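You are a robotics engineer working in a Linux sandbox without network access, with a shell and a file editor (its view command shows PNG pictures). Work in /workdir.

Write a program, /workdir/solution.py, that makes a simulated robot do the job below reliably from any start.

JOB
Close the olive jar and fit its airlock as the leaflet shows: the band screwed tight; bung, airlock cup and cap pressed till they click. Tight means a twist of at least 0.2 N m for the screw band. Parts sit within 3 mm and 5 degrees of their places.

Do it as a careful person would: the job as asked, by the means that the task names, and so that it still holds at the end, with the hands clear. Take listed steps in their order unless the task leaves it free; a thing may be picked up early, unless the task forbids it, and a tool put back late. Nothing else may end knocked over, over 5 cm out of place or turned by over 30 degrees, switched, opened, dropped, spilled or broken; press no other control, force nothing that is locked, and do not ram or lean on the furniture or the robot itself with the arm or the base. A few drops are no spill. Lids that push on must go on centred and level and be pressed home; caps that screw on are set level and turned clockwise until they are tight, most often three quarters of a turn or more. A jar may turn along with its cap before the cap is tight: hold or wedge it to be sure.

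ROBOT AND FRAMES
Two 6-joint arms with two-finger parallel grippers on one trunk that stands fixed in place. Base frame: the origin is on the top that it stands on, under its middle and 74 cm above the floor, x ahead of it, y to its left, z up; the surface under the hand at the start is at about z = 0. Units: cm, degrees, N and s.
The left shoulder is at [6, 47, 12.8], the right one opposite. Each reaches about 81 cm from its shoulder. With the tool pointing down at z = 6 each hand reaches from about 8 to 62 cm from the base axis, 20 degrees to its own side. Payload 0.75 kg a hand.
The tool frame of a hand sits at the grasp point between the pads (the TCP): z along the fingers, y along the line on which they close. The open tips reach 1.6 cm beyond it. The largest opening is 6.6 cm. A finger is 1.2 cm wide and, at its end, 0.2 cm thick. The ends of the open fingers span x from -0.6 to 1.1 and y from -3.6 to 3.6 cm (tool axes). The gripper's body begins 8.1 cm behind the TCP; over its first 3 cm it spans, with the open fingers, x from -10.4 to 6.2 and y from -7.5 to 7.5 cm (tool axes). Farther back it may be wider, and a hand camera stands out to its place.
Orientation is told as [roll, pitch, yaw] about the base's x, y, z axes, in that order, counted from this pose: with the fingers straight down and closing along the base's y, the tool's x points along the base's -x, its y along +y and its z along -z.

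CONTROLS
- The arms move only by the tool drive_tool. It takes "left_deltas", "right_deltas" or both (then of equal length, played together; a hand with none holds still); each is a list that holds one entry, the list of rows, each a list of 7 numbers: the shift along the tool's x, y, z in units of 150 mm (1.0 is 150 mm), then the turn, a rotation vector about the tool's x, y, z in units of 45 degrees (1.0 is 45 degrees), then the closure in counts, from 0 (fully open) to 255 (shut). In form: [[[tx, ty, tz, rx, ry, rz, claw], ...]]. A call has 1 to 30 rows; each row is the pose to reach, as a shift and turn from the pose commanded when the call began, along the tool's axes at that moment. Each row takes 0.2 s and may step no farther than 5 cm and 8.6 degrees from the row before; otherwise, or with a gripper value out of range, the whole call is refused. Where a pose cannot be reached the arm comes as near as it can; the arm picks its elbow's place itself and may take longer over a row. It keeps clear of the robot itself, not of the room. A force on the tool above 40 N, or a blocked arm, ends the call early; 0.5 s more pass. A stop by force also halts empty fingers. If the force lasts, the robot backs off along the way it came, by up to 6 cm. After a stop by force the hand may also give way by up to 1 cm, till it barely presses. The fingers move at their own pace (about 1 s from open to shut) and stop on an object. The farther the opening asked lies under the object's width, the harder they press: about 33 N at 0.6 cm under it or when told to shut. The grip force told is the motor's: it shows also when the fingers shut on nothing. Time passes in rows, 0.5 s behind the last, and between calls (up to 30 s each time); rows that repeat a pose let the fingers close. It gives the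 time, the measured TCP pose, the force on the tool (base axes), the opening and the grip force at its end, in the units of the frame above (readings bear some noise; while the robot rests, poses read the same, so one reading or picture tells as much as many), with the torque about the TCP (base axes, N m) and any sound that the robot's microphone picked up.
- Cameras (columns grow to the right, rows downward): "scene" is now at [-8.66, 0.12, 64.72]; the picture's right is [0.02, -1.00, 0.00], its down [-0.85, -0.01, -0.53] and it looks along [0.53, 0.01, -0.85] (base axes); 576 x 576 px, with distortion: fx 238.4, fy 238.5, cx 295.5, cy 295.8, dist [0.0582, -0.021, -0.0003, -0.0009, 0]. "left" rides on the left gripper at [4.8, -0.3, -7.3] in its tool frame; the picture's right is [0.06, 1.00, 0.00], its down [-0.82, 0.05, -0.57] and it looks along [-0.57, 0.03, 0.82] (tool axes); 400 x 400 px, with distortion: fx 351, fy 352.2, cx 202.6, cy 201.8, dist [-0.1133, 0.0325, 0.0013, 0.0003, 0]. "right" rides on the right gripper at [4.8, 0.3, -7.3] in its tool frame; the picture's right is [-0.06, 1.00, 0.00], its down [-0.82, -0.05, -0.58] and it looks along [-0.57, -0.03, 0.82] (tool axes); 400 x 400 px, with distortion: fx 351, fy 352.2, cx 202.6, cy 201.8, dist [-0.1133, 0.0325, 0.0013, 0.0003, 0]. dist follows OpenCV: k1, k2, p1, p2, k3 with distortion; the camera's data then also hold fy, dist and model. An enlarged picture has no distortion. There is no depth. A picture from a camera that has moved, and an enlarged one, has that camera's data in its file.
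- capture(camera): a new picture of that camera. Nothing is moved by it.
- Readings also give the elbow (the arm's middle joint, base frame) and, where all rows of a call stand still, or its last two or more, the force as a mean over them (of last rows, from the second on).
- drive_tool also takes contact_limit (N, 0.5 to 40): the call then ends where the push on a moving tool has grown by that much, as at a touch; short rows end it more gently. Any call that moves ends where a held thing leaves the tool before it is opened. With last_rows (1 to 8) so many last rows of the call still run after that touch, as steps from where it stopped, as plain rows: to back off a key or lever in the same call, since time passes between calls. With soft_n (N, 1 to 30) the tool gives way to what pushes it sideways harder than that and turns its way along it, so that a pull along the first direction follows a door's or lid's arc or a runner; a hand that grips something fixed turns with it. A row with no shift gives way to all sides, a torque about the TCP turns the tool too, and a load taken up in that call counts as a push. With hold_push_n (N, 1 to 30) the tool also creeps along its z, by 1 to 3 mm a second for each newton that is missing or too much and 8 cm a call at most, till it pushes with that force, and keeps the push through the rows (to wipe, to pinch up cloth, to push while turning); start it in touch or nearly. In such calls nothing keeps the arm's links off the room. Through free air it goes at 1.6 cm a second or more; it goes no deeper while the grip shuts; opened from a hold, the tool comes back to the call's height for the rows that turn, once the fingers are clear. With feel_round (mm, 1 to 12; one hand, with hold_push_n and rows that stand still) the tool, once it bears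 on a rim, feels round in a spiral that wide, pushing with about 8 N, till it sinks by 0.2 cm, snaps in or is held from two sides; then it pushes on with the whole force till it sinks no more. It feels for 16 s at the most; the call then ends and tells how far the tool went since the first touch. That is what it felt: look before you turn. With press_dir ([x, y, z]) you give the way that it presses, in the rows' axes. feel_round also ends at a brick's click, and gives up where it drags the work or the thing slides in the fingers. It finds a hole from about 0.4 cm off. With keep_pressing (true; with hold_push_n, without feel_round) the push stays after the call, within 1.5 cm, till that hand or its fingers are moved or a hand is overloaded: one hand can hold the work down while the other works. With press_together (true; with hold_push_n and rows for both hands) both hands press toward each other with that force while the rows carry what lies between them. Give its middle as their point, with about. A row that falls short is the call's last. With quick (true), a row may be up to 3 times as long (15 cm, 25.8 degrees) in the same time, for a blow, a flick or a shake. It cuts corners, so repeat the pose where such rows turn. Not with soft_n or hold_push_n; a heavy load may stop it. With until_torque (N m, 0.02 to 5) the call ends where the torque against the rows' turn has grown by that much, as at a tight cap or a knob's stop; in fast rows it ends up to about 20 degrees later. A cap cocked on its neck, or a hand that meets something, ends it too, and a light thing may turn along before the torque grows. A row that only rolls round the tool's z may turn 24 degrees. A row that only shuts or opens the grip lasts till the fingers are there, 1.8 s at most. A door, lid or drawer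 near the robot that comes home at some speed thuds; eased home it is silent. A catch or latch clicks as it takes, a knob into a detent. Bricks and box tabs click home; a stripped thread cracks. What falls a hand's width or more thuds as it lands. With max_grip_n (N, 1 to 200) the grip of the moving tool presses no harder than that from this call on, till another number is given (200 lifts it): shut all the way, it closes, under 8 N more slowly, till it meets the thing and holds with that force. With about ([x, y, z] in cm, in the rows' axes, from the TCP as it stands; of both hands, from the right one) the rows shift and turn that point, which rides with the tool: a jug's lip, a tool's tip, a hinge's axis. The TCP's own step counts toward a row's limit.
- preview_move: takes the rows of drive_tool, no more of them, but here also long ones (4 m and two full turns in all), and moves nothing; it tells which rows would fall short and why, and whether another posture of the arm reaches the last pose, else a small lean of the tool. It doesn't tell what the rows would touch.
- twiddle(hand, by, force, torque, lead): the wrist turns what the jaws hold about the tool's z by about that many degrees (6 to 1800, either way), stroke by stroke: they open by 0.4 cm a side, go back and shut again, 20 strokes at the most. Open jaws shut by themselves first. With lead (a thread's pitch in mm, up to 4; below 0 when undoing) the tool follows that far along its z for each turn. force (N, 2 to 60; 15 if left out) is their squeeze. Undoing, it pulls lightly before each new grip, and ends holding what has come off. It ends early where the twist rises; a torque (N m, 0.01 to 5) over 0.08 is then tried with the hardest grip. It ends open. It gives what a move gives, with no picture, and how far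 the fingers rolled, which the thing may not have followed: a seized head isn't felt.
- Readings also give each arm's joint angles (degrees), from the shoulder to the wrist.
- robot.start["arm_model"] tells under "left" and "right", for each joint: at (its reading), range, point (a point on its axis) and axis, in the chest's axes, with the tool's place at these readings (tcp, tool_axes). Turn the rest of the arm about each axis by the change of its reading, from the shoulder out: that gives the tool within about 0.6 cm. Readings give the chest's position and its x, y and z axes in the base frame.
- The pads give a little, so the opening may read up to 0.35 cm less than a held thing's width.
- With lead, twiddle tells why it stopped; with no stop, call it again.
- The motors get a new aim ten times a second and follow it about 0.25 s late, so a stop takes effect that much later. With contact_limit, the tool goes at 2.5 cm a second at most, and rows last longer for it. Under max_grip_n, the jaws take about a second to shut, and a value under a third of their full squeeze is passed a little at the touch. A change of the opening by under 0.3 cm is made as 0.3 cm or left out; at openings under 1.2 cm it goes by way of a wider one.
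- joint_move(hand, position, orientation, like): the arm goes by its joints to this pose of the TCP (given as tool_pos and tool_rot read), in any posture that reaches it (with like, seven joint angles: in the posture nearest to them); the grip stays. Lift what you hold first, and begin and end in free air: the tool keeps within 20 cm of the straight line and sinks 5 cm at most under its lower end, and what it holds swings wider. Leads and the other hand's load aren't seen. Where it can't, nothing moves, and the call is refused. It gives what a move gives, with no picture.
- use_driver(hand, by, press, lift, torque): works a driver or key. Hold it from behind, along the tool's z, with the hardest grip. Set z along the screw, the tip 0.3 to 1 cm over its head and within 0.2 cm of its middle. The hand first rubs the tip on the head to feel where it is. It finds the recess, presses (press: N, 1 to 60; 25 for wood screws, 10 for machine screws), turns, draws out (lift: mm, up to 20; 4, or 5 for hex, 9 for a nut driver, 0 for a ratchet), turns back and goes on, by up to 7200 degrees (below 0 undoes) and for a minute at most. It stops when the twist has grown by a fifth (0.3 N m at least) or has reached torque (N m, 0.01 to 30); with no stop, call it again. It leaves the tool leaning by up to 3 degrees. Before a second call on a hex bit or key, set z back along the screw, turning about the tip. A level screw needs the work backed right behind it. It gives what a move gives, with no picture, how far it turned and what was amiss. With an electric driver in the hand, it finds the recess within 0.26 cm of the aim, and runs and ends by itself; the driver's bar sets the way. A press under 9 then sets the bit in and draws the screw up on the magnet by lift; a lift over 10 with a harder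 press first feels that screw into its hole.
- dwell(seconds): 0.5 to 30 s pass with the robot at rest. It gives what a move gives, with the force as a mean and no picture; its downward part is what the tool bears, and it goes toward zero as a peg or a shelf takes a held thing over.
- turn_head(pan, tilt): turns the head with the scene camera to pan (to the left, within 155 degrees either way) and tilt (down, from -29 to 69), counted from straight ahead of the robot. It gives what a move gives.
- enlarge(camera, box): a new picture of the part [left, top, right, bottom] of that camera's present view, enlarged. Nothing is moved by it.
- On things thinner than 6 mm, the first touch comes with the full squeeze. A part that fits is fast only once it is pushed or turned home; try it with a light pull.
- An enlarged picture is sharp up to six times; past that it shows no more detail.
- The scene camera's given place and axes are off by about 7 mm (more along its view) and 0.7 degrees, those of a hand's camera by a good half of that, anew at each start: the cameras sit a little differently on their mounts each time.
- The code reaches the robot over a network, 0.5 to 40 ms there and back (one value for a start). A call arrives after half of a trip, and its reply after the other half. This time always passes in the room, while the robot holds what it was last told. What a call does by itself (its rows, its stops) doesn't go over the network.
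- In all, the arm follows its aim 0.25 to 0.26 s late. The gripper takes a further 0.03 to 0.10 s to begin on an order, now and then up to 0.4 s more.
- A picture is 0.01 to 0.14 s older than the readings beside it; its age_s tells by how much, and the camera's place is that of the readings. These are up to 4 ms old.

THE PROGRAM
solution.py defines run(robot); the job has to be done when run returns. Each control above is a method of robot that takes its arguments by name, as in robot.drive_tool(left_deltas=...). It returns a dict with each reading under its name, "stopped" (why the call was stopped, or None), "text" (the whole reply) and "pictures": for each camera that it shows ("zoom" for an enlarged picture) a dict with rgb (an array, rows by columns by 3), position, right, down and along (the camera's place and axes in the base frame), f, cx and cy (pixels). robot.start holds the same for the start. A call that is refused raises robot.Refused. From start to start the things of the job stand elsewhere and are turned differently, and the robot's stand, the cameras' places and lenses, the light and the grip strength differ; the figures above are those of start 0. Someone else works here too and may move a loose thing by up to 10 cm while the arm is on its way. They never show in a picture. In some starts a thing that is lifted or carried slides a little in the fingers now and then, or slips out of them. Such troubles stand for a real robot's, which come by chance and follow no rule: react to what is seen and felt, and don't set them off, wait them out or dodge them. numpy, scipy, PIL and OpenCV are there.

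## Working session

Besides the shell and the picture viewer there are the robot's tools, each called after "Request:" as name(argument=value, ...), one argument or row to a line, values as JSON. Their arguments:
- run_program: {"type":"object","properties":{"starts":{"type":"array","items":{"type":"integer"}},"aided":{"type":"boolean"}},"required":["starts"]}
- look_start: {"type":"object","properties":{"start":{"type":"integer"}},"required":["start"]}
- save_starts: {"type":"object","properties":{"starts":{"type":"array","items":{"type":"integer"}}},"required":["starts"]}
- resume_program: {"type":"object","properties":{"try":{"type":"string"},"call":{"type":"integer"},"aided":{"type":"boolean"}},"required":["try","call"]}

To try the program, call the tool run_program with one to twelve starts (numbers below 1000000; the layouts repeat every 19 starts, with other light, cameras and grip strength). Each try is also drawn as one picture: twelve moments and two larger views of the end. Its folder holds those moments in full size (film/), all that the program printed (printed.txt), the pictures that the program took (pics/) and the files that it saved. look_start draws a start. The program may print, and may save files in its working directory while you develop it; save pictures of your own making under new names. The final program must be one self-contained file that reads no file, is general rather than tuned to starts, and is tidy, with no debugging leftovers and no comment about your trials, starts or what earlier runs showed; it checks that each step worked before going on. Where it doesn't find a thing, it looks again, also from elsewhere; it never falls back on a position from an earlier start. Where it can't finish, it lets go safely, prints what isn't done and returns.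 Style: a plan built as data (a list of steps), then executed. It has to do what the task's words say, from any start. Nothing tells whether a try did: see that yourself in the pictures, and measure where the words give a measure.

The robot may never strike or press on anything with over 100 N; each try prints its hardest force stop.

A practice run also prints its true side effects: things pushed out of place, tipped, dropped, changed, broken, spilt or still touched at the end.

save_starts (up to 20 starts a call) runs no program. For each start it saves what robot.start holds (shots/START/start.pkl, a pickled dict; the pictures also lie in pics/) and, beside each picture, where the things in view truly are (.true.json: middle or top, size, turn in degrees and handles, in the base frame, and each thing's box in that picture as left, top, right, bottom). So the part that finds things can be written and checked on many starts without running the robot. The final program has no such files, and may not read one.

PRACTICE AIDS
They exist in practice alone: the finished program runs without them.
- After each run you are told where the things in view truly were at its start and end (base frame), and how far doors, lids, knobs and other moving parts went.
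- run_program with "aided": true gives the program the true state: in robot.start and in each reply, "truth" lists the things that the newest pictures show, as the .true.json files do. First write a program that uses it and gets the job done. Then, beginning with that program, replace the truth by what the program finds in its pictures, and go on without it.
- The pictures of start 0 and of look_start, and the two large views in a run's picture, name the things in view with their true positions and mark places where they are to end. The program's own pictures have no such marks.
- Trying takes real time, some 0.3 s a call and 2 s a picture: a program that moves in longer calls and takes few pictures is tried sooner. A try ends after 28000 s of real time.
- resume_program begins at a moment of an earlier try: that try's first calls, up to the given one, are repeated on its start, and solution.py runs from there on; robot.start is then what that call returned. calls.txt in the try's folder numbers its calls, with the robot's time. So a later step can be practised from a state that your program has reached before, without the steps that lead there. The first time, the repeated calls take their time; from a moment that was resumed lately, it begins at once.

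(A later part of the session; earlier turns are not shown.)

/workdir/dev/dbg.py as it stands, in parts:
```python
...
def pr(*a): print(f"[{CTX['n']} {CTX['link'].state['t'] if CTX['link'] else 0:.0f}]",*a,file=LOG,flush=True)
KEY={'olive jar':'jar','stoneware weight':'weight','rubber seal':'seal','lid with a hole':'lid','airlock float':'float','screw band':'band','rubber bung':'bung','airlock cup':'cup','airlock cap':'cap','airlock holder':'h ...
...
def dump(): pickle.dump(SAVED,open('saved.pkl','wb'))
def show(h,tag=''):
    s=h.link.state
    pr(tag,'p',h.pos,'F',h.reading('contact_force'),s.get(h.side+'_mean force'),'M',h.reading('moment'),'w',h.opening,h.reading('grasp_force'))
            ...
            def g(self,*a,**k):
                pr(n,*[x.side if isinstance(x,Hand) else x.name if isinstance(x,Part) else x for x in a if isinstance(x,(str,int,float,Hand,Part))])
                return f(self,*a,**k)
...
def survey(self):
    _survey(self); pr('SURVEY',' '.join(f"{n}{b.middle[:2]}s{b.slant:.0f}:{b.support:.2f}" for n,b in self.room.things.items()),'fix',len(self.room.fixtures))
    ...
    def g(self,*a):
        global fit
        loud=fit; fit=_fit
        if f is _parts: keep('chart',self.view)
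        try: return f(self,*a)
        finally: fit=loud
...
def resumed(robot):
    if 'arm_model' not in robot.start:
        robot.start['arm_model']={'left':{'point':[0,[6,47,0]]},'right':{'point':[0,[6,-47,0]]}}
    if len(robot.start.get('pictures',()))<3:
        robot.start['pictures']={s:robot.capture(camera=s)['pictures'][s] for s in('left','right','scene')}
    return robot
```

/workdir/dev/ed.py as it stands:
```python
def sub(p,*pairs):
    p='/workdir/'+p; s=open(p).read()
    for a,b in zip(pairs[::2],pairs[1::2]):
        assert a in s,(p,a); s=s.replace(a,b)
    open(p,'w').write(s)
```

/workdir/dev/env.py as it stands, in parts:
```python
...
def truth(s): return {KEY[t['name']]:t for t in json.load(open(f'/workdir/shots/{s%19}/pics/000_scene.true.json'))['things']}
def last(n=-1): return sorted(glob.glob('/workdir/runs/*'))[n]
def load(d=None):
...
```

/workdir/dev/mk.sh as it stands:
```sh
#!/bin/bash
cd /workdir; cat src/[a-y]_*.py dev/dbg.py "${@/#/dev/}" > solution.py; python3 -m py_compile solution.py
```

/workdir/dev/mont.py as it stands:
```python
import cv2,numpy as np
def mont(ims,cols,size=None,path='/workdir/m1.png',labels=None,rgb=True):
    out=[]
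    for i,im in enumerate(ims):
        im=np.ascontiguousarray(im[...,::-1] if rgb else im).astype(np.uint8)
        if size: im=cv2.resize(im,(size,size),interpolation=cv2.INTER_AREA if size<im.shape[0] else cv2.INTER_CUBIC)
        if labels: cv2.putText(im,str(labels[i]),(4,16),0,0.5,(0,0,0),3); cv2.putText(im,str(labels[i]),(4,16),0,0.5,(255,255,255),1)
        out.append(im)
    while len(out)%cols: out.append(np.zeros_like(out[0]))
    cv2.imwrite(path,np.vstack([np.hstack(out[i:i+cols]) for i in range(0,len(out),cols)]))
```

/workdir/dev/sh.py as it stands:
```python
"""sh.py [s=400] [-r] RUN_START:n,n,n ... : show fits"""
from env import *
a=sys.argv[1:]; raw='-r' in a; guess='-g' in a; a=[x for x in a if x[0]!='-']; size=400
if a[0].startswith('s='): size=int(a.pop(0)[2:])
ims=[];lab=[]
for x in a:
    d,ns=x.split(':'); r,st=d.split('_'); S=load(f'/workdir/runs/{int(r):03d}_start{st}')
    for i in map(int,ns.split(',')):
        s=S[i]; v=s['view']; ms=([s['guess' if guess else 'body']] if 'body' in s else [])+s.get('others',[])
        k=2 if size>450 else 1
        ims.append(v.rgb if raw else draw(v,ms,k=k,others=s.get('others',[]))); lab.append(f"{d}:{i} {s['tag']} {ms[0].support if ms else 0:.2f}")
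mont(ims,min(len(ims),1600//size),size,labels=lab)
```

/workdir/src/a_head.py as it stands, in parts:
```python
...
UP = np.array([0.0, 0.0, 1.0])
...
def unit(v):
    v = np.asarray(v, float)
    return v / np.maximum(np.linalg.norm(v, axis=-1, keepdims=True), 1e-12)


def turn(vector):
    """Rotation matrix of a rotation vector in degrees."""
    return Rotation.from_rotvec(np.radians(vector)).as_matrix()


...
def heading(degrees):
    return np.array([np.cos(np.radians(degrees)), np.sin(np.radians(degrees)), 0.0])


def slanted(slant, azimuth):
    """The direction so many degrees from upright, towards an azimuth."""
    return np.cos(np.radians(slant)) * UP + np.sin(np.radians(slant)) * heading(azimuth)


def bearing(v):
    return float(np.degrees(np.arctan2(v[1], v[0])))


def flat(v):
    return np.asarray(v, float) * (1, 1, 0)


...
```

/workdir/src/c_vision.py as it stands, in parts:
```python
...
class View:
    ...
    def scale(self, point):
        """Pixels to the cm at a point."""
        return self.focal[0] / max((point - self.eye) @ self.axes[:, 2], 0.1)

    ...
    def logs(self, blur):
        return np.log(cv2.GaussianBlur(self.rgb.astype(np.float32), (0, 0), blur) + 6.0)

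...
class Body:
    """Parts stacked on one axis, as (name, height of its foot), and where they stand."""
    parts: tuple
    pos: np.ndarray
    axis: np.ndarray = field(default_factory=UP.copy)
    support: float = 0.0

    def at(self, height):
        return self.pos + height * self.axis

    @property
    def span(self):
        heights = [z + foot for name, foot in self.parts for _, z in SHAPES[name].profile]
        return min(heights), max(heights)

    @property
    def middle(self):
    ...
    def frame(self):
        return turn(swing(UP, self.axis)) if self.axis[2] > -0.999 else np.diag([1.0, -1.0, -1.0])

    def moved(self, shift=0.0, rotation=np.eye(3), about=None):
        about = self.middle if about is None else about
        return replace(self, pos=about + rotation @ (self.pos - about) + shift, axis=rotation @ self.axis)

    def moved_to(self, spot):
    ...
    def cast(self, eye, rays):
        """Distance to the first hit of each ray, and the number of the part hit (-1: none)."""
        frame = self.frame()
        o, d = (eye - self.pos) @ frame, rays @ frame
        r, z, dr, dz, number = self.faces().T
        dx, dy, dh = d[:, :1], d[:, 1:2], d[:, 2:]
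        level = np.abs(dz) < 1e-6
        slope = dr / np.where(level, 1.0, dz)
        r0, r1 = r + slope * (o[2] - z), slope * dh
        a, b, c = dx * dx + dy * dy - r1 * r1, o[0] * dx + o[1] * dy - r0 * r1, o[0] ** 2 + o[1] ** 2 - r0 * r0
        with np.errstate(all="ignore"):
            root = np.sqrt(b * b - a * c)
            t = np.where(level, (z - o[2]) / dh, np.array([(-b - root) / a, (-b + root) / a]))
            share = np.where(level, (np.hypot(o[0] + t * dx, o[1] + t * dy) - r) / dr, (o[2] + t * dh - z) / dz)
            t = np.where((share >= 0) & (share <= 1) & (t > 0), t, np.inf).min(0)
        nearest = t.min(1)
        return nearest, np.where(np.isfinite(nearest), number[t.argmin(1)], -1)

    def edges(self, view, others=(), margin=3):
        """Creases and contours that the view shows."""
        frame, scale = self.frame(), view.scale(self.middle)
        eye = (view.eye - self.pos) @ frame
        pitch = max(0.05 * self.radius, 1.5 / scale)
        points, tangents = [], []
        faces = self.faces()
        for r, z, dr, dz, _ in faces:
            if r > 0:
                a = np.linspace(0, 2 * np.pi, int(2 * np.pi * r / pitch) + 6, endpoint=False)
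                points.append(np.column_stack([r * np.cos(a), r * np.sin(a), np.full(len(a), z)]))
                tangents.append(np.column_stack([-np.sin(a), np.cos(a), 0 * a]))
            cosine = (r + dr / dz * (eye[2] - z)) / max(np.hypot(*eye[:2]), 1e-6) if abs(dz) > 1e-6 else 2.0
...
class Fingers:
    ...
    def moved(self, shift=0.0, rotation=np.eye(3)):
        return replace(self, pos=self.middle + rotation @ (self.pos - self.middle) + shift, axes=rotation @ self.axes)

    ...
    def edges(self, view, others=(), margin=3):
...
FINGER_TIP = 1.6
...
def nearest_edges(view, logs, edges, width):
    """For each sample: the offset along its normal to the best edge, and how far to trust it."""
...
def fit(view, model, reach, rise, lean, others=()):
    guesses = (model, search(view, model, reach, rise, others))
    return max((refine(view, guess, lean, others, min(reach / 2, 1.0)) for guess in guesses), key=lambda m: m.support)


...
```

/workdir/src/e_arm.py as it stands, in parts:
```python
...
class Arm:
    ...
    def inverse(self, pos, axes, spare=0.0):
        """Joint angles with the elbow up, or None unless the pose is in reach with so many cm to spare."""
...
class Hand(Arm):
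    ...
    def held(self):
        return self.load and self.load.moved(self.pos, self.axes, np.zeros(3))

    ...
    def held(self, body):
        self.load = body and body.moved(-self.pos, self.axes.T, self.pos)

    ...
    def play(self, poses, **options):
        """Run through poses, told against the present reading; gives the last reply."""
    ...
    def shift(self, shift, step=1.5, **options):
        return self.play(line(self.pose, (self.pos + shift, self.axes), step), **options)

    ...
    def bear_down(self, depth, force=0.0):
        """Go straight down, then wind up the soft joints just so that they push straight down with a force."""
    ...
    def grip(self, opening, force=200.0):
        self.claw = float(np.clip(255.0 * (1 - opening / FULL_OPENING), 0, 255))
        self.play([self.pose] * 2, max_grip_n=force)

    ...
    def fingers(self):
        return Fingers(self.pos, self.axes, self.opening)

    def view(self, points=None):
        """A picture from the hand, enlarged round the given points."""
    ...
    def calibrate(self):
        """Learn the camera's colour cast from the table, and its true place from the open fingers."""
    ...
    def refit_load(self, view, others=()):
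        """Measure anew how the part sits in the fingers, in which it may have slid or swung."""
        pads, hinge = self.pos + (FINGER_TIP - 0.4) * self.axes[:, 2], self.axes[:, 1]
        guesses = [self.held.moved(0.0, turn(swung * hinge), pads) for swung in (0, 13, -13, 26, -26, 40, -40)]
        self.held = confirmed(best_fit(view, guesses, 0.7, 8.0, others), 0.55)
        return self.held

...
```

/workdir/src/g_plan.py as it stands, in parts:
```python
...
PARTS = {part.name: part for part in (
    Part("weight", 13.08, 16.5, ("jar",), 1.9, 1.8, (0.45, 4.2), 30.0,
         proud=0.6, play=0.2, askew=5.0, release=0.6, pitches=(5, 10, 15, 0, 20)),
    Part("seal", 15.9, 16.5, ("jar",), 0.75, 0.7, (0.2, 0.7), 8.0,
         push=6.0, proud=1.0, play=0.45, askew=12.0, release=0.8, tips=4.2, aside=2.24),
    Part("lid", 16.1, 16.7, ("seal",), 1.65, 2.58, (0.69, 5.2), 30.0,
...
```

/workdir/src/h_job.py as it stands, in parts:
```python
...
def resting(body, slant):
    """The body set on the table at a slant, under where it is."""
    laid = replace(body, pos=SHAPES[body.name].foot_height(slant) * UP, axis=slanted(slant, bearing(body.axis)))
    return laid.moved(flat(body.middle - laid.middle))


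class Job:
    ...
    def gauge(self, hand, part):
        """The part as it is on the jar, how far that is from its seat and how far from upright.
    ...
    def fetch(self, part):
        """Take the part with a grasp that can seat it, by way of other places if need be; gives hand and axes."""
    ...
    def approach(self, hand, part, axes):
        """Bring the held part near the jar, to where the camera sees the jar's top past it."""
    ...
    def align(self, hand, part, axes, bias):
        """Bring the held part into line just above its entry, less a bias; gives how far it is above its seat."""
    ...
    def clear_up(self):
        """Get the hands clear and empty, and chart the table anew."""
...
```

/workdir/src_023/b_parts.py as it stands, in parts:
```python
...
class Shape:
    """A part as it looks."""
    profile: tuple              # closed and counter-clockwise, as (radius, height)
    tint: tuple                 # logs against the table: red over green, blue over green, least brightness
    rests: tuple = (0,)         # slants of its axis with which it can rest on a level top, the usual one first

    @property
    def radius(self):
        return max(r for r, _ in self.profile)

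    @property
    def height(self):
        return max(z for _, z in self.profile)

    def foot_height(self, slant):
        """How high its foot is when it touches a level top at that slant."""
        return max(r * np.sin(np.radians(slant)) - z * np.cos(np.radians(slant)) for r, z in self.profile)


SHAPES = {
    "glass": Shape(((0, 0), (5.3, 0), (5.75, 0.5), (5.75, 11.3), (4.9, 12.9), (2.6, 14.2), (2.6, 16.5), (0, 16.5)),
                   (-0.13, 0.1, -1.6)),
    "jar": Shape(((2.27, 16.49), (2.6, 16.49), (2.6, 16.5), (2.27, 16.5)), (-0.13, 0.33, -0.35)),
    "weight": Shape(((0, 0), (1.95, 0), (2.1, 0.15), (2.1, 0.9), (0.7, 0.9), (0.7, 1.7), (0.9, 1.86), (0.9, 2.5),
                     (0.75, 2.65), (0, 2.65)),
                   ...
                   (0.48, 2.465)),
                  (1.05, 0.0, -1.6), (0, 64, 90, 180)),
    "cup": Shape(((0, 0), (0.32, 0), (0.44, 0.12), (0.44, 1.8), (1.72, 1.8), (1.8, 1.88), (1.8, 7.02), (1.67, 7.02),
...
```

View /workdir/m1.png

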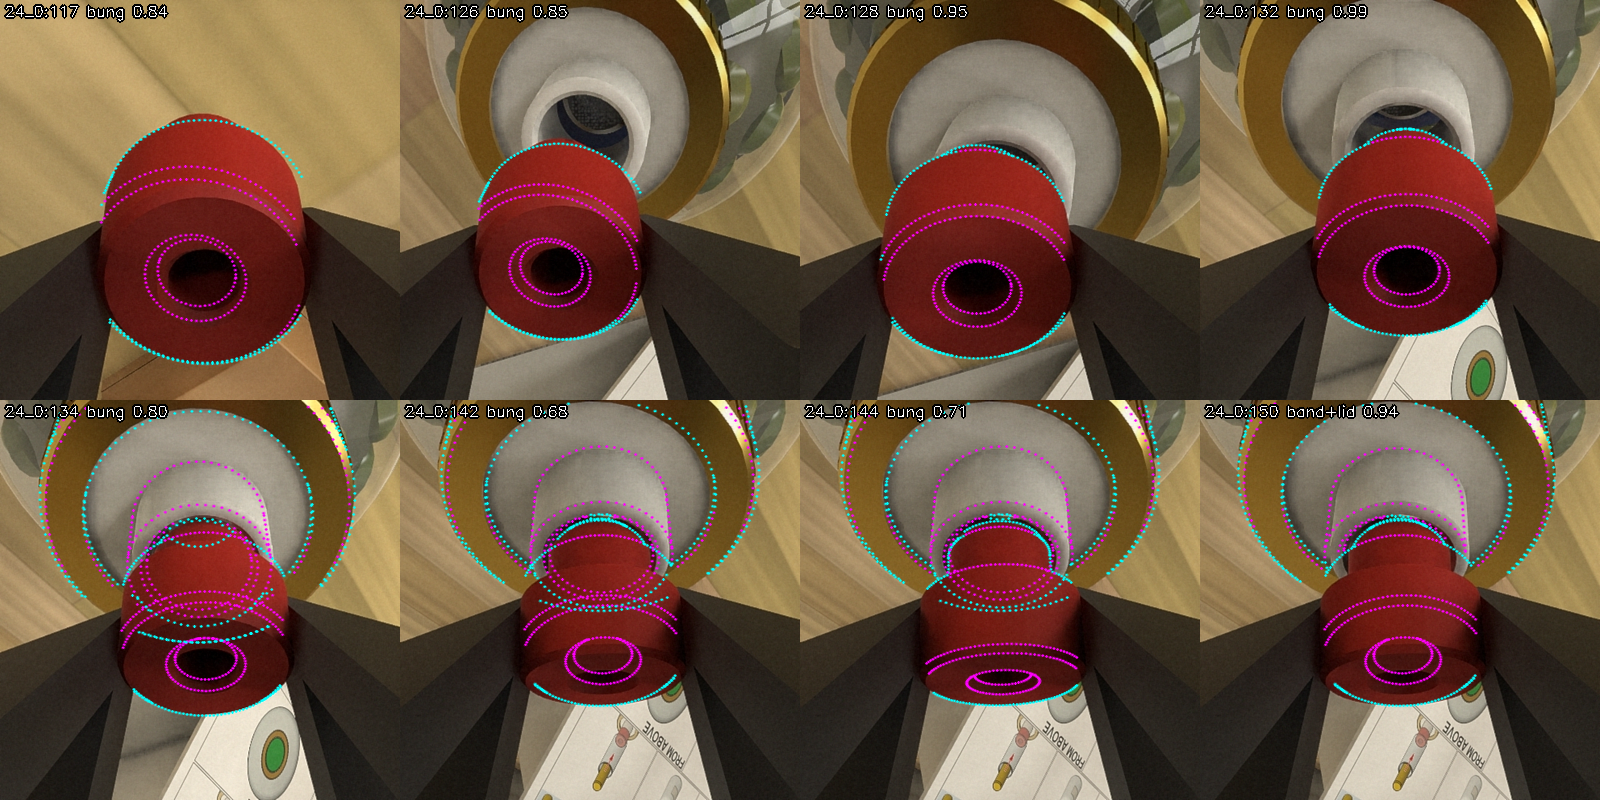

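```bash
cd /workdir/runs; awk -F'[][ ]' '($2>=211 && $2<=243)||($2>=267&&$2<=279)||($2>=430&&$2<=444)' 024_start6/log.txt | cut -c1-170
```

```text
[211 400]    TRUE bung [-4.   0.5 28.1] tilt 2
[211 400]   fit#97 bung moved [-0.06  0.14  0.09] turn [ 5.42  3.55 -0.25] at [20.27  3.8  26.56] sup 0.70 fill 0.88 
[211 400]   fit#98 bung moved [-0.07  0.15  0.09] turn [ 5.68  3.85 -0.28] at [20.26  3.82 26.57] sup 0.68 fill 0.87 
[211 400]   fit#99 bung moved [-0.   -0.03  0.16] turn [-6.17 -0.97  0.18] at [20.25  3.83 26.57] sup 0.66 fill 0.87 
[211 400]   fit#100 bung moved [-0.14  0.19 -0.09] turn [15.12  9.76 -1.49] at [20.24  3.64 26.49] sup 0.65 fill 0.88 
[211 400]   fit#101 bung moved [ 0.26 -0.54 -0.11] turn [-1.58  2.83  1.01] at [20.23  3.88 26.34] sup 0.44 fill 0.89 
[211 400]   fit#102 bung moved [-0.3   0.57  0.19] turn [ 0.57  0.28 -0.04] at [20.44  3.31 27.14] sup 0.46 fill 0.83 
[211 400]   fit#103 bung moved [ 0.16 -0.39  0.53] turn [-2.93 -0.3   0.54] at [20.    4.48 27.11] sup 0.26 fill 0.86 
[211 400]   fit#104 bung moved [ 0.02 -0.02 -0.25] turn [-1.52 -2.53  2.02] at [20.98  2.38 27.15] sup 0.64 fill 0.92 
[211 400]   fit#105 band+lid moved [ 0.13  0.03 -0.12] turn [-2.08 -0.9   0.  ] at [24.47  2.93 -0.22] sup 0.73 fill 0.97 rel [-3.78 -0.09  0.02]
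[211 400] align left bung
[214 408]    TRUE bung [-0.3  0.6 21.2] tilt 3
[214 408]   fit#106 bung moved [0.   0.06 0.04] turn [0.25 0.41 0.  ] at [23.97  4.04 19.68] sup 0.69 fill 0.88 
[214 408]   fit#107 bung moved [0.   0.06 0.04] turn [0.25 0.42 0.  ] at [23.97  4.04 19.68] sup 0.69 fill 0.88 
[214 408]   fit#108 bung moved [ 0.13 -0.21 -0.08] turn [-7.7  -3.97 -0.18] at [24.02  4.03 19.54] sup 0.68 fill 0.90 
[214 408]   fit#109 bung moved [-0.06  0.09 -0.11] turn [ 9.6   6.72 -0.54] at [23.94  3.85 19.59] sup 0.66 fill 0.89 
[214 408]   fit#110 bung moved [-0.02 -0.1  -0.13] turn [-0.64  1.79  0.93] at [23.55  4.7  19.63] sup 0.37 fill 0.77 
[214 408]   fit#111 bung moved [-0.06  0.23 -0.07] turn [-0.33 -3.79  1.63] at [24.35  3.38 19.89] sup 0.63 fill 0.89 
[214 408]   fit#112 bung moved [-0.01 -0.06  0.  ] turn [-1.54 -1.09 -0.34] at [23.46  5.15 19.97] sup 0.37 fill 0.74 
[214 408]   fit#113 bung moved [-0.25  0.37  0.08] turn [-0.39  2.15 -1.79] at [24.15  3.14 20.32] sup 0.44 fill 0.86 
[214 408]   fit#114 band+lid moved [ 0.09 -0.32  0.16] turn [ 1.73  0.96 -0.  ] at [23.81  4.2  -0.15] sup 0.78 fill 0.96 rel [-0.17  0.44  0.01]
[220 423]    TRUE bung [-0.2  0.2 20.3] tilt 2
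[220 423]   fit#115 bung moved [-0.04  0.06  0.15] turn [ 0.49 -1.58  0.01] at [24.05  3.64 18.93] sup 0.97 fill 0.90 
[220 423]   fit#116 band+lid moved [ 0.01 -0.03  0.04] turn [-0.    0.01 -0.  ] at [24.2   3.47 -0.1 ] sup 0.83 fill 0.96 rel [-0.15  0.17  0.  ]
[223 429]    TRUE weight [-0.1  0.1 14.4] tilt 0; bung [-0.1  0.1 20.1] tilt 1
[223 429]   fit#117 bung moved [-0.05  0.06 -0.03] turn [ 0.04 -0.05  0.  ] at [24.1   3.61 18.67] sup 0.97 fill 0.89 
[223 429]   fit#118 band+lid moved [-0.02  0.02 -0.  ] turn [ 0.    0.01 -0.  ] at [24.18  3.5  -0.1 ] sup 0.82 fill 0.96 rel [-0.09  0.12  0.  ]
[224 431] bear 1.37 0.0 went [ 0.06 -0.19 -1.09] F [3.3, -8.1, 10.0]
[225 431]    TRUE seal [ 0.   0.  16.3] tilt 0; bung [ 0.  -0.1 19.3] tilt 14
[225 431]   fit#119 bung moved [-0.07  0.18  0.53] turn [1.38 0.04 0.01] at [24.1   3.61 18.11] sup 0.65 fill 0.88 rel [-0.08 -0.38 -0.  ]
[225 431]   fit#120 bung moved [-0.09  0.23  0.52] turn [-2.69 -1.66 -0.01] at [24.13  3.56 18.1 ] sup 0.62 fill 0.87 rel [-0.64  0.96 -0.04]
[225 431]   fit#121 bung moved [ 0.07 -0.15  0.39] turn [2.45 0.99 0.01] at [24.07  3.7  18.02] sup 0.97 fill 0.93 rel [ 1.82 -4.56 -0.61]
[225 431]   fit#122 band+lid moved [ 0.03 -0.01  0.03] turn [ 0.09  0.22 -0.  ] at [24.14  3.51 -0.07] sup 0.89 fill 0.93 rel [-0.15  0.22  0.  ]
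[225 431] GAUGE bung held [-0.14  0.22  0.99] slant 14.8 sup 0.97 w 2.74
[227 435] align left bung
[229 438]    TRUE lid [-0.1  0.1 17.2] tilt 0; bung [ 0.   0.  21.8] tilt 1
[229 438]   fit#123 bung moved [ 0.04 -0.06  0.01] turn [ 0.59 -0.14  0.  ] at [24.32  3.42 20.31] sup 0.97 fill 0.94 
[229 438]   fit#124 band+lid moved [ 0.01  0.01 -0.08] turn [-1.02 -0.46  0.  ] at [24.32  3.2  -0.17] sup 0.81 fill 0.96 rel [ 0.16 -0.15  0.  ]
[234 447]    TRUE bung [-0.2  0.2 20.1] tilt 2
[234 447]   fit#125 bung moved [-0.02  0.02 -0.01] turn [-0.03  0.04 -0.  ] at [24.05  3.65 18.63] sup 0.97 fill 0.95 
[234 447]   fit#126 band+lid moved [ 0.1  -0.12 -0.03] turn [0.03 0.05 0.  ] at [24.22  3.5  -0.22] sup 0.83 fill 0.94 rel [-0.18  0.16  0.  ]
[239 457]    TRUE bung [-0.1  0.  19.9] tilt 2
[239 457]   fit#127 bung moved [-0.01  0.    0.05] turn [0.04 0.01 0.  ] at [24.21  3.49 18.46] sup 0.97 fill 0.94 
[239 457]   fit#128 band+lid moved [-0.01 -0.01  0.03] turn [0.02 0.05 0.  ] at [24.22  3.48 -0.18] sup 0.82 fill 0.94 rel [-0.02  0.01  0.  ]
[240 460] bear 1.24 0.0 went [ 0.04  0.01 -0.86] F [0.4, 1.2, 6.1]
[241 460]    TRUE bung [-0.1  0.1 19.5] tilt 12
[241 460]   fit#129 bung moved [-0.01  0.07  0.41] turn [-6.42 -1.84 -0.04] at [24.3   3.41 18.02] sup 0.84 fill 0.93 rel [-0.78  2.22 -0.14]
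[241 460]   fit#130 band+lid moved [0.04 0.03 0.04] turn [ 0.69  0.68 -0.  ] at [24.07  3.71 -0.14] sup 0.92 fill 0.93 rel [ 0.01 -0.08  0.  ]
[241 460] GAUGE bung held [ 0.02 -0.09  1.07] slant 8.1 sup 0.84 w 2.66
[243 463] TROUBLE the bung does not go into its place
[243 463] clear_up
[267 518]    TRUE bung [-3.8  0.6 28.1] tilt 1
[267 518]   fit#145 bung moved [-0.   -0.03 -0.05] turn [ 0.08  0.02 -0.  ] at [20.43  3.99 26.52] sup 0.70 fill 0.87 
[267 518]   fit#146 bung moved [ 0.   -0.03 -0.05] turn [ 0.19 -0.07 -0.  ] at [20.44  3.99 26.52] sup 0.69 fill 0.87 
[267 518]   fit#147 bung moved [ 0.06 -0.18 -0.05] turn [-11.56  -5.16   0.3 ] at [20.45  3.99 26.51] sup 0.69 fill 0.87 
[267 518]   fit#148 bung moved [-0.06  0.11 -0.09] turn [12.05  4.86 -0.41] at [20.43  3.99 26.53] sup 0.70 fill 0.87 
[267 518]   fit#149 bung moved [ 0.21 -0.46 -0.03] turn [-3.09  0.76  0.97] at [20.29  4.3  26.65] sup 0.34 fill 0.88 
[267 518]   fit#150 bung moved [-0.02  0.05 -0.19] turn [ 0.94 -3.44  1.8 ] at [20.81  3.31 26.65] sup 0.57 fill 0.89 
[267 518]   fit#151 bung moved [ 0.06 -0.2   0.68] turn [-4.63 -2.72 -0.43] at [20.06  4.93 27.54] sup 0.30 fill 0.84 
[267 518]   fit#152 bung moved [-0.22  0.21  0.05] turn [-2.65  1.23 -1.76] at [20.63  3.03 27.21] sup 0.38 fill 0.86 
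[267 518]   fit#153 band+lid moved [-0.01  0.07 -0.03] turn [-1.9  -1.05  0.  ] at [24.54  2.99 -0.2 ] sup 0.69 fill 0.97 rel [-3.61  0.11  0.02]
[267 518] align left bung
[270 527]    TRUE bung [-0.3  0.6 21.1] tilt 3
[270 527]   fit#154 bung moved [-0.06  0.06  0.09] turn [ 0.22 -0.94 -0.  ] at [23.97  4.01 19.61] sup 0.92 fill 0.90 
[270 527]   fit#155 band+lid moved [ 0.13 -0.34  0.16] turn [ 1.6   1.15 -0.  ] at [23.78  4.11 -0.14] sup 0.79 fill 0.95 rel [-0.2   0.45  0.01]
[272 530]    TRUE bung [-0.1  0.2 20.2] tilt 1
[272 530]   fit#156 bung moved [-0.01  0.06  0.09] turn [ 0.04 -0.35  0.  ] at [24.14  3.63 18.85] sup 1.00 fill 0.90 
[272 530]   fit#157 band+lid moved [-0.05 -0.02  0.04] turn [-0.    0.01  0.  ] at [24.19  3.46 -0.09] sup 0.80 fill 0.95 rel [-0.05  0.17  0.  ]
[275 535]    TRUE bung [-0.1  0.  20. ] tilt 1
[275 535]   fit#158 bung moved [ 0.    0.01 -0.04] turn [ 0.05  0.04 -0.  ] at [24.1   3.52 18.59] sup 0.99 fill 0.90 
[275 535]   fit#159 band+lid moved [ 0.01  0.   -0.05] turn [-0.    0.01  0.  ] at [24.21  3.46 -0.14] sup 0.81 fill 0.95 rel [-0.11  0.06  0.  ]
[276 538] bear 1.33 0.0 went [ 0.12 -0.12 -1.16] F [4.0, -5.0, 10.6]
[277 538]    TRUE weight [-0.1  0.1 14.4] tilt 0; bung [-0.1  0.  19.6] tilt 5
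[277 538]   fit#160 bung moved [-0.06  0.07  0.72] turn [ 1.8   5.43 -0.03] at [24.03  3.5  18.16] sup 0.98 fill 0.92 rel [ 1.88 -0.49 -0.08]
[277 538]   fit#161 band+lid moved [-0.01  0.01  0.04] turn [ 0.12  0.15 -0.  ] at [24.15  3.5  -0.09] sup 0.85 fill 0.95 rel [-0.17  0.03  0.  ]
[277 538] GAUGE bung held [-0.17  0.03  1.15] slant 5.3 sup 0.98 w 2.59
[279 540] TROUBLE the bung does not go into its place
[279 540] clear_up
[430 869]    TRUE bung [-3.9  0.3 27.9] tilt 2
[430 869]   fit#296 bung moved [ 0.06 -0.06 -0.04] turn [-0.64 -0.11 -0.02] at [20.53  3.25 26.22] sup 0.77 fill 0.89 
[430 869]   fit#297 bung moved [ 0.06 -0.06 -0.05] turn [-0.71 -0.12 -0.02] at [20.53  3.25 26.22] sup 0.77 fill 0.89 
[430 869]   fit#298 bung moved [ 0.06 -0.06  0.15] turn [-5.53 -1.46  0.08] at [20.39  3.59 26.32] sup 0.71 fill 0.88 
[430 869]   fit#299 bung moved [-0.    0.09 -0.17] turn [11.26  4.63 -0.09] at [20.54  3.24 26.21] sup 0.76 fill 0.89 
[430 869]   fit#300 bung moved [ 0.33 -0.68 -0.49] turn [-12.6   -5.14   0.02] at [20.56  3.27 25.65] sup 0.45 fill 0.90 
[430 869]   fit#301 bung moved [-0.22  0.53  0.18] turn [ 0.18 -0.19  0.16] at [20.57  3.07 26.92] sup 0.49 fill 0.84 
[430 869]   fit#302 bung moved [ 0.25 -0.52  0.36] turn [ 3.01  0.75 -0.28] at [20.16  4.24 26.74] sup 0.23 fill 0.87 
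[430 869]   fit#303 bung moved [-0.06  0.25  0.02] turn [-2.05 -2.46  1.71] at [20.91  2.45 27.22] sup 0.64 fill 0.90 
[430 869]   fit#304 band+lid moved [ 0.06  0.06 -0.09] turn [-1.95 -1.09  0.  ] at [24.57  2.98 -0.2 ] sup 0.69 fill 0.97 rel [-3.54 -0.63  0.02]
[430 869] align left bung
[433 878]    TRUE bung [-0.3  0.7 21.3] tilt 5
[433 878]   fit#305 bung moved [-0.09  0.21  0.2 ] turn [6.6  3.86 0.01] at [23.81  4.31 19.85] sup 0.72 fill 0.87 
[433 878]   fit#306 bung moved [-0.09  0.21  0.2 ] turn [6.75 3.87 0.01] at [23.81  4.31 19.85] sup 0.70 fill 0.87 
[433 878]   fit#307 bung moved [-0.01  0.01  0.26] turn [-5.23 -1.04  0.22] at [23.81  4.31 19.85] sup 0.69 fill 0.87 
[433 878]   fit#308 bung moved [-0.16  0.39  0.09] turn [18.81  8.69 -0.21] at [23.8   4.31 19.85] sup 0.69 fill 0.87 
[433 878]   fit#309 bung moved [ 0.13 -0.32  0.31] turn [-1.17 -1.28 -0.37] at [23.76  4.54 19.99] sup 0.47 fill 0.87 
[433 878]   fit#310 bung moved [-0.29  0.61  0.32] turn [ 0.15  1.46 -0.63] at [24.    3.7  20.33] sup 0.51 fill 0.83 
[433 878]   fit#311 bung moved [ 0.23 -0.6   0.21] turn [ 1.61 -1.08 -1.36] at [23.68  4.78 20.13] sup 0.26 fill 0.88 
[433 878]   fit#312 bung moved [-0.17  0.37  0.1 ] turn [-1.47 -2.07  1.15] at [24.36  3.06 20.52] sup 0.65 fill 0.90 
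[433 878]   fit#313 band+lid moved [ 0.07 -0.31  0.2 ] turn [ 1.71  1.26 -0.  ] at [23.71  4.19 -0.09] sup 0.86 fill 0.97 rel [-0.34  0.72  0.01]
[435 884]    TRUE bung [-0.1  0.1 20.1] tilt 1
[435 884]   fit#314 bung moved [-0.05  0.07  0.14] turn [ 0.17 -1.21  0.  ] at [24.13  3.64 18.74] sup 0.96 fill 0.90 
[435 884]   fit#315 band+lid moved [ 0.   -0.01 -0.01] turn [0. 0. 0.] at [24.21  3.48 -0.08] sup 0.80 fill 0.96 rel [-0.08  0.16  0.  ]
[437 888]    TRUE bung [ 0.  0. 20.] tilt 0
[437 888]   fit#316 bung moved [ 0.01 -0.04  0.01] turn [ 0.02 -0.12 -0.  ] at [24.2   3.51 18.69] sup 0.96 fill 0.90 
[437 888]   fit#317 band+lid moved [-0.01 -0.05  0.02] turn [-0.    0.01  0.  ] at [24.2   3.43 -0.06] sup 0.82 fill 0.96 rel [-0.    0.07  0.  ]
[438 890] bear 1.35 0.0 went [-0.04  0.01 -1.37] F [1.3, -1.4, 3.8]
[439 890]    TRUE lid [-0.1  0.1 17.2] tilt 0; bung [-0.1  0.1 18.7] tilt 0
[439 890]   fit#318 bung moved [ 0.02  0.04 -0.06] turn [-0.17 -0.07 -0.  ] at [24.18  3.57 17.26] sup 0.98 fill 0.89 rel [-0.04 -0.22 -0.  ]
[439 890]   fit#319 band+lid moved [ 0.01  0.05 -0.01] turn [ 0.06  0.15 -0.  ] at [24.16  3.5  -0.07] sup 0.91 fill 0.95 rel [-0.03  0.08  0.  ]
[439 890] GAUGE bung held [-0.03  0.08  0.23] slant 0.4 sup 0.98 w 2.66
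[442 894] in_place bung
[442 894] come_over bung
[444 897]    TRUE bung [-0.1  0.1 18.5] tilt 0
[444 897]   fit#320 bung moved [-0.06  0.09  0.07] turn [-0.08 -0.04  0.  ] at [24.14  3.52 17.12] sup 0.95 fill 0.87 rel [ 0.05 -0.06 -0.  ]
[444 897]   fit#321 band+lid moved [-0.01  0.03 -0.03] turn [ 0.04  0.16 -0.  ] at [24.15  3.47 -0.09] sup 0.88 fill 0.94 rel [-0.05  0.06  0.  ]
[444 897] GAUGE bung free [-0.05  0.06  0.11] slant 0.2 sup 0.95 w 3.67
[444 897] press bung
[444 897] come_over bung
```

```bash
cd /workdir/dev; python3 sh.py s=530 24_6:97,106,115,145,296,305
```

```text
(no output)
```

View /workdir/m1.png

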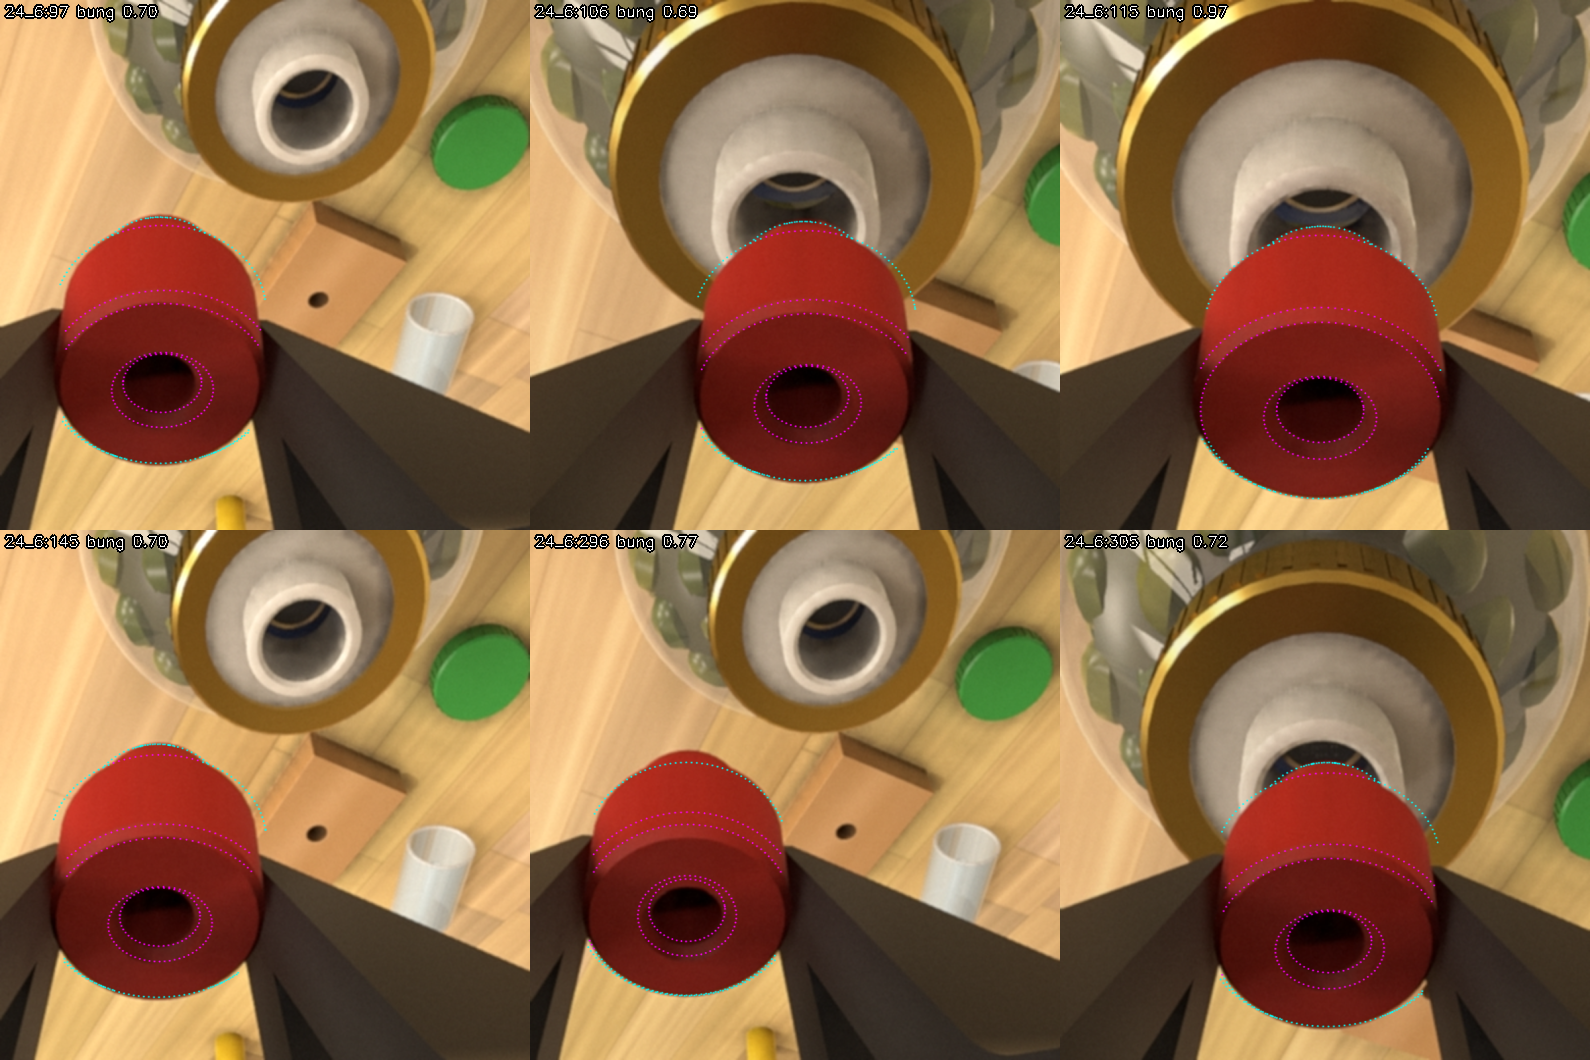

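```bash
cd /workdir/dev; cat > /tmp/e1.py <<'EOF'
from ed import sub
sub('src/c_vision.py',
'''    support: float = 0.0

    def at(self, height):''','''    support: float = 0.0
    squash: np.ndarray = field(default_factory=np.eye(3).copy)

    def at(self, height):''',
'''        return replace(self, pos=about + rotation @ (self.pos - about) + shift, axis=rotation @ self.axis)
''','''        return replace(self, pos=about + rotation @ (self.pos - about) + shift, axis=rotation @ self.axis,
                       squash=rotation @ self.squash @ rotation.T)
''',
'''        frame = self.frame()
        o, d = (eye - self.pos) @ frame, rays @ frame
''','''        inverse = np.linalg.inv(self.squash @ self.frame())
        o, d = inverse @ (eye - self.pos), rays @ inverse.T
''',
'''        frame, scale = self.frame(), view.scale(self.middle)
        eye = (view.eye - self.pos) @ frame
''','''        frame, scale = self.squash @ self.frame(), view.scale(self.middle)
        eye = np.linalg.solve(frame, view.eye - self.pos)
''')
EOF
PYTHONPATH=. python3 /tmp/e1.py; cat > sq.py <<'EOF'
from env import *
def resid(v,b):
    fine = np.clip(v.scale(b.middle) / 45.0, 0.7, 1.6); e=b.edges(v); o,t=nearest_edges(v,v.logs(.8*fine),e,1.2*fine)
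    return float((t*np.exp(-(o/fine)**2)).mean())
for d,ns in (('024_start6',(97,115,145,305)),('024_start0',(117,126,132))):
    S=load('/workdir/runs/'+d)
    for n in ns:
        s=S[n]; v=s['view']; y=v.fingers[0][0]; g=s['guess']; print(d,n,'opening',2*(v.fingers[0][1]+v.fingers[1][1])/2+.2); rows=[]
        for a in (0,.03,.06,.09,.12):
            r=[]
            for b in (0,.03,.06,.09):
                yy=unit(y-g.axis*(y@g.axis)); x=np.cross(yy,g.axis)
                m=replace(g,squash=np.eye(3)-a*np.outer(yy,yy)+b*np.outer(x,x))
                f=max((fit(v,m.moved(0,turn(k*y)),.7,.5,5.) for k in (0,6,-6)),key=lambda f:resid(v,f)); r.append(f'{resid(v,f):.2f}/{f.support:.2f}')
            print('  ',a,*r)
EOF
OMP_NUM_THREADS=1 python3 sq.py
```

```text
024_start6 97 opening 2.45
   0 0.34/0.66 0.36/0.77 0.42/0.81 0.47/0.86
   0.03 0.40/0.80 0.46/0.86 0.53/0.91 0.59/0.99
   0.06 0.52/0.91 0.59/0.98 0.64/0.98 0.65/0.95
   0.09 0.64/0.99 0.66/0.96 0.60/0.94 0.51/0.94
   0.12 0.62/0.94 0.51/0.92 0.44/0.74 0.41/0.57
024_start6 115 opening 2.7399999999999993
   0 0.66/0.97 0.61/0.95 0.50/0.94 0.41/0.75
   0.03 0.54/0.94 0.43/0.77 0.47/0.66 0.43/0.68
   0.06 0.50/0.66 0.49/0.69 0.39/0.66 0.33/0.61
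   0.09 0.51/0.69 0.35/0.62 0.32/0.56 0.28/0.59
   0.12 0.31/0.57 0.30/0.52 0.28/0.53 0.29/0.51
024_start6 145 opening 2.2700000000000005
   0 0.35/0.70 0.39/0.79 0.44/0.83 0.49/0.86
   0.03 0.42/0.83 0.48/0.87 0.54/0.90 0.59/0.98
   0.06 0.53/0.90 0.60/0.99 0.65/0.99 0.66/0.97
   0.09 0.66/1.00 0.67/0.97 0.63/0.96 0.56/0.94
   0.12 0.65/0.97 0.57/0.95 0.47/0.89 0.41/0.81
024_start6 305 opening 2.45
   0 0.36/0.70 0.39/0.75 0.44/0.81 0.48/0.85
   0.03 0.42/0.81 0.48/0.86 0.54/0.90 0.59/0.97
   0.06 0.54/0.91 0.60/0.97 0.64/0.97 0.64/0.95
   0.09 0.65/0.99 0.66/0.97 0.60/0.94 0.51/0.93
   0.12 0.62/0.94 0.52/0.93 0.42/0.79 0.42/0.65
024_start0 117 opening 2.459999999999991
   0 0.39/0.72 0.44/0.77 0.49/0.79 0.53/0.93
   0.03 0.46/0.79 0.51/0.89 0.57/0.97 0.64/0.98
   0.06 0.56/0.96 0.63/0.97 0.66/0.97 0.61/0.96
   0.09 0.67/0.97 0.63/0.95 0.52/0.95 0.45/0.78
   0.12 0.55/0.91 0.45/0.77 0.40/0.67 0.37/0.65
024_start0 126 opening 2.430000000000004
   0 0.42/0.74 0.47/0.77 0.52/0.87 0.58/0.95
   0.03 0.50/0.88 0.57/0.94 0.62/0.98 0.66/0.96
   0.06 0.61/0.97 0.66/0.96 0.65/0.96 0.57/0.96
   0.09 0.66/0.95 0.59/0.95 0.50/0.88 0.44/0.77
   0.12 0.53/0.90 0.44/0.77 0.40/0.66 0.35/0.63
024_start0 132 opening 2.5599999999999996
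   0 0.71/0.99 0.66/0.98 0.56/0.95 0.47/0.84
   0.03 0.60/0.96 0.49/0.89 0.42/0.76 0.38/0.66
   0.06 0.44/0.84 0.38/0.69 0.36/0.69 0.36/0.58
   0.09 0.36/0.68 0.32/0.63 0.31/0.66 0.32/0.55
   0.12 0.36/0.56 0.34/0.57 0.32/0.57 0.29/0.48
```

```bash
cd /workdir/dev; cat > /tmp/e1.py <<'EOF'
from ed import sub
sub('src/b_parts.py',
'''the usual one first

''','''the usual one first
    ovals: tuple = (0.0,)       # shares of its width by which it may give in a grip

''',
'''(1.05, 0.0, -1.6), (0, 64, 90, 180))''','''(1.05, 0.0, -1.6), (0, 64, 90, 180), (0.0, 0.07, 0.14, 0.2))''')
sub('src/e_arm.py',
'''        """Measure anew how the part sits in the fingers, in which it may have slid or swung."""
        pads, hinge = self.pos + (FINGER_TIP - 0.4) * self.axes[:, 2], self.axes[:, 1]
''','''        """Measure anew how the part sits in the fingers, in which it may have given way, slid or swung."""
        pads, hinge = self.pos + (FINGER_TIP - 0.4) * self.axes[:, 2], self.axes[:, 1]
        ovals, bulge = SHAPES[self.load.name].ovals, np.cross(hinge, self.held.axis)
        if len(ovals) > 1:
            give = 0.55 * np.outer(bulge, bulge) - np.outer(hinge, hinge)
            shapes = [replace(self.held, squash=np.eye(3) + oval * give) for oval in ovals]
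            self.held = max(shapes, key=lambda body: fit(view, body, 0.7, 0.5, 3.0, others).support)
''')
sub('src/h_job.py',
'''    laid = replace(body, pos=SHAPES[body.name].foot_height(slant) * UP, axis=slanted(slant, bearing(body.axis)))
''','''    laid = Body(body.parts, SHAPES[body.name].foot_height(slant) * UP, slanted(slant, bearing(body.axis)))
''')
EOF
PYTHONPATH=. python3 /tmp/e1.py
cat > x_bung.py <<'EOF'
def run(robot):
    try: exp(resumed(robot))
    except Exception: pr(traceback.format_exc()); print(traceback.format_exc()[-600:])
    finally: dump()
def exp(robot):
    job=Job(robot); job.room.stack_top=18.3; job.clear_up(); job.placed=['weight','seal','lid','band']
    part=PARTS['bung']=replace(PARTS['bung'],force=30.)
    hand,axes=job.fetch(part); job.approach(hand,part,axes)
    pr('SQUASH',np.linalg.eigvalsh(hand.load.squash))
    for k,a in enumerate((0,90,180,270,45,225)):
        h=job.align(hand,part,axes,0.17*heading(a))
        pr('SQUASH',np.linalg.eigvalsh(hand.load.squash))
        hand.bear_down(h-1.35)
        r=hand.play([hand.pose]*2,hold_push_n=5.,feel_round=3.,press_dir=(-UP@hand.axes).tolist()); show(hand,'FELT')
        job.gauge(hand,part)
        hand.shift(2.5*UP,.8)
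EOF
./mk.sh x_bung.py; grep -n ' 37[0-9]\| 38[0-9]' ../runs/024_start6/calls.txt | head; sed -n 196,204p ../runs/024_start6/calls.txt | cut -c1-150; awk -F'[][ ]' '($2>=195&&$2<=202)' ../runs/024_start6/log.txt | cut -c1-100
```

```text
195:195 370.9 s drive_tool
196:196 372.5 s drive_tool
197:197 373.8 s drive_tool
198:198 374.9 s drive_tool
199:199 375.6 s drive_tool
200:200 377.6 s drive_tool
201:201 378.9 s drive_tool
202:202 384.7 s drive_tool
203:203 384.8 s enlarge
204:204 387.4 s drive_tool
196 372.5 s drive_tool
197 373.8 s drive_tool
198 374.9 s drive_tool
199 375.6 s drive_tool
200 377.6 s drive_tool
201 378.9 s drive_tool
202 384.7 s drive_tool
203 384.8 s enlarge
204 387.4 s drive_tool
[195 371] bear 2.15 0.0 went [-0.04 -0.01 -2.3 ] F [1.0, -3.4, 4.7]
[197 374] bear 0.00 10.0 went [0.01 0.   0.  ] F [0.5, -3.4, 17.6]
[198 375] STOP stopped in row 3 (left hand): the torque grew by the amount asked; the commanded pose
[198 375] STROKE q6 46.6 p [24.48  3.8  17.1 ] F [0.4, 0.0, -1.8] [-1.99, 5.33, 1.09] M [-0.17, -0.1
[201 379] put bung
[201 379] take left bung
```

Request:
resume_program(
  try="024_start6",
  call=201,
  aided=true,
)

```text
start 6: the program ran to its end; ended at 397 s after 15 calls; force stops 0; side effects: none; picture: runs/025_start6/film.png
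truly, at the start (base frame, cm): olive jar middle [23.5, 3.2, 8.3], turned -113.0 degrees; stoneware weight middle [42.1, 39.9, 1.3], turned -113.0 degrees; rubber seal middle [11.4, 26.7, 0.4], turned -106.0 degrees; lid with a hole middle [32.7, 18.8, 1.1], turned 166.0 degrees; airlock float middle [41.5, -31.8, 1.7], turned -125.0 degrees; screw band middle [32.8, 35.4, 0.9], turned 73.0 degrees; rubber bung middle [11.9, 10.2, 1.3], turned -87.0 degrees; airlock cup middle [43.9, -12.3, 1.8], turned -148.0 degrees; airlock cap middle [38.1, -1.0, 0.6], turned -75.0 degrees; airlock holder middle [35.5, -11.0, 1.1], turned -90.0 degrees; leaflet middle [63.8, 22.2, 13.3], turned -81.0 degrees
truly, at the end (base frame, cm): olive jar middle [23.6, 3.3, 8.3], turned -112.0 degrees; stoneware weight middle [23.5, 3.4, 14.4], turned -140.0 degrees; lid with a hole middle [23.5, 3.4, 17.2], turned 147.0 degrees; airlock float middle [41.5, -31.8, 1.7], turned -125.0 degrees; screw band middle [23.6, 3.3, 16.2], turned -154.0 degrees; rubber bung middle [11.9, 10.2, 1.3], turned -87.0 degrees; airlock cup middle [43.9, -12.3, 1.8], turned -148.0 degrees; airlock cap middle [38.1, -1.0, 0.6], turned -75.0 degrees; airlock holder middle [35.5, -11.0, 1.1], turned -90.0 degrees
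.placed=['weight','seal','lid','band']
                                             ~~~~~~~~~~~~^^
  File "solution.py", line 1681, in g
    return f(self,*a,**k)
  File "solution.py", line 1601, in clear_up
    self.survey()
    ~~~~~~~~~~~^^
  File "solution.py", line 1701, in survey
    _survey(self); pr('SURVEY',' '.join(f"{n}{b.middle[:2]}s{b.slant:.0f}:{b.support:.2f}" for n,b in self.room.things.items()),'fix',len(self.room.fixtures))
    ~~~~~~~^^^^^^
  File "solution.py", line 1301, in survey
    raise Trouble("the jar is not to be seen")
<run_path>.Trouble: the jar is not to be seen
```

```bash
cd /workdir/dev; cat >> dbg.py <<'EOF'
def midjob(robot,upto):
    job=Job(robot); names=list(PARTS); job.placed=names[:names.index(upto)]
    job.room.stack_top=max([16.5]+[PARTS[n].seat+SHAPES[n].height for n in job.placed])
    T={KEY[t['name']]:t for t in robot.capture(camera='scene')['truth']}
    for h in job.hands:
        if not h.parked: h.grip(6.6); h.shift(4*UP)
    job.room.things={'jar':Body((('jar',0.),),flat(T['jar']['centre']))}
    job.survey()
    for h in job.hands: h.grip(6.6); h.calibrate()
    return job
def experiment(f):
    def run(robot):
        try: f(resumed(robot))
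        except Exception: pr(traceback.format_exc()); print(traceback.format_exc()[-400:])
        finally: dump()
    return run
EOF
cat > x_bung.py <<'EOF'
@experiment
def run(robot):
    job=midjob(robot,'bung')
    part=PARTS['bung']=replace(PARTS['bung'],force=30.)
    hand,axes=job.fetch(part); job.approach(hand,part,axes)
    pr('SQUASH',np.linalg.eigvalsh(hand.load.squash))
    for k,a in enumerate((0,90,180,270,45,225)):
        h=job.align(hand,part,axes,0.17*heading(a))
        pr('SQUASH',np.linalg.eigvalsh(hand.load.squash))
        hand.bear_down(h-1.35)
        r=hand.play([hand.pose]*2,hold_push_n=5.,feel_round=3.,press_dir=(-UP@hand.axes).tolist()); show(hand,'FELT')
        job.gauge(hand,part)
        hand.shift(2.5*UP,.8)
EOF
./mk.sh x_bung.py
```

```text
(no output)
```

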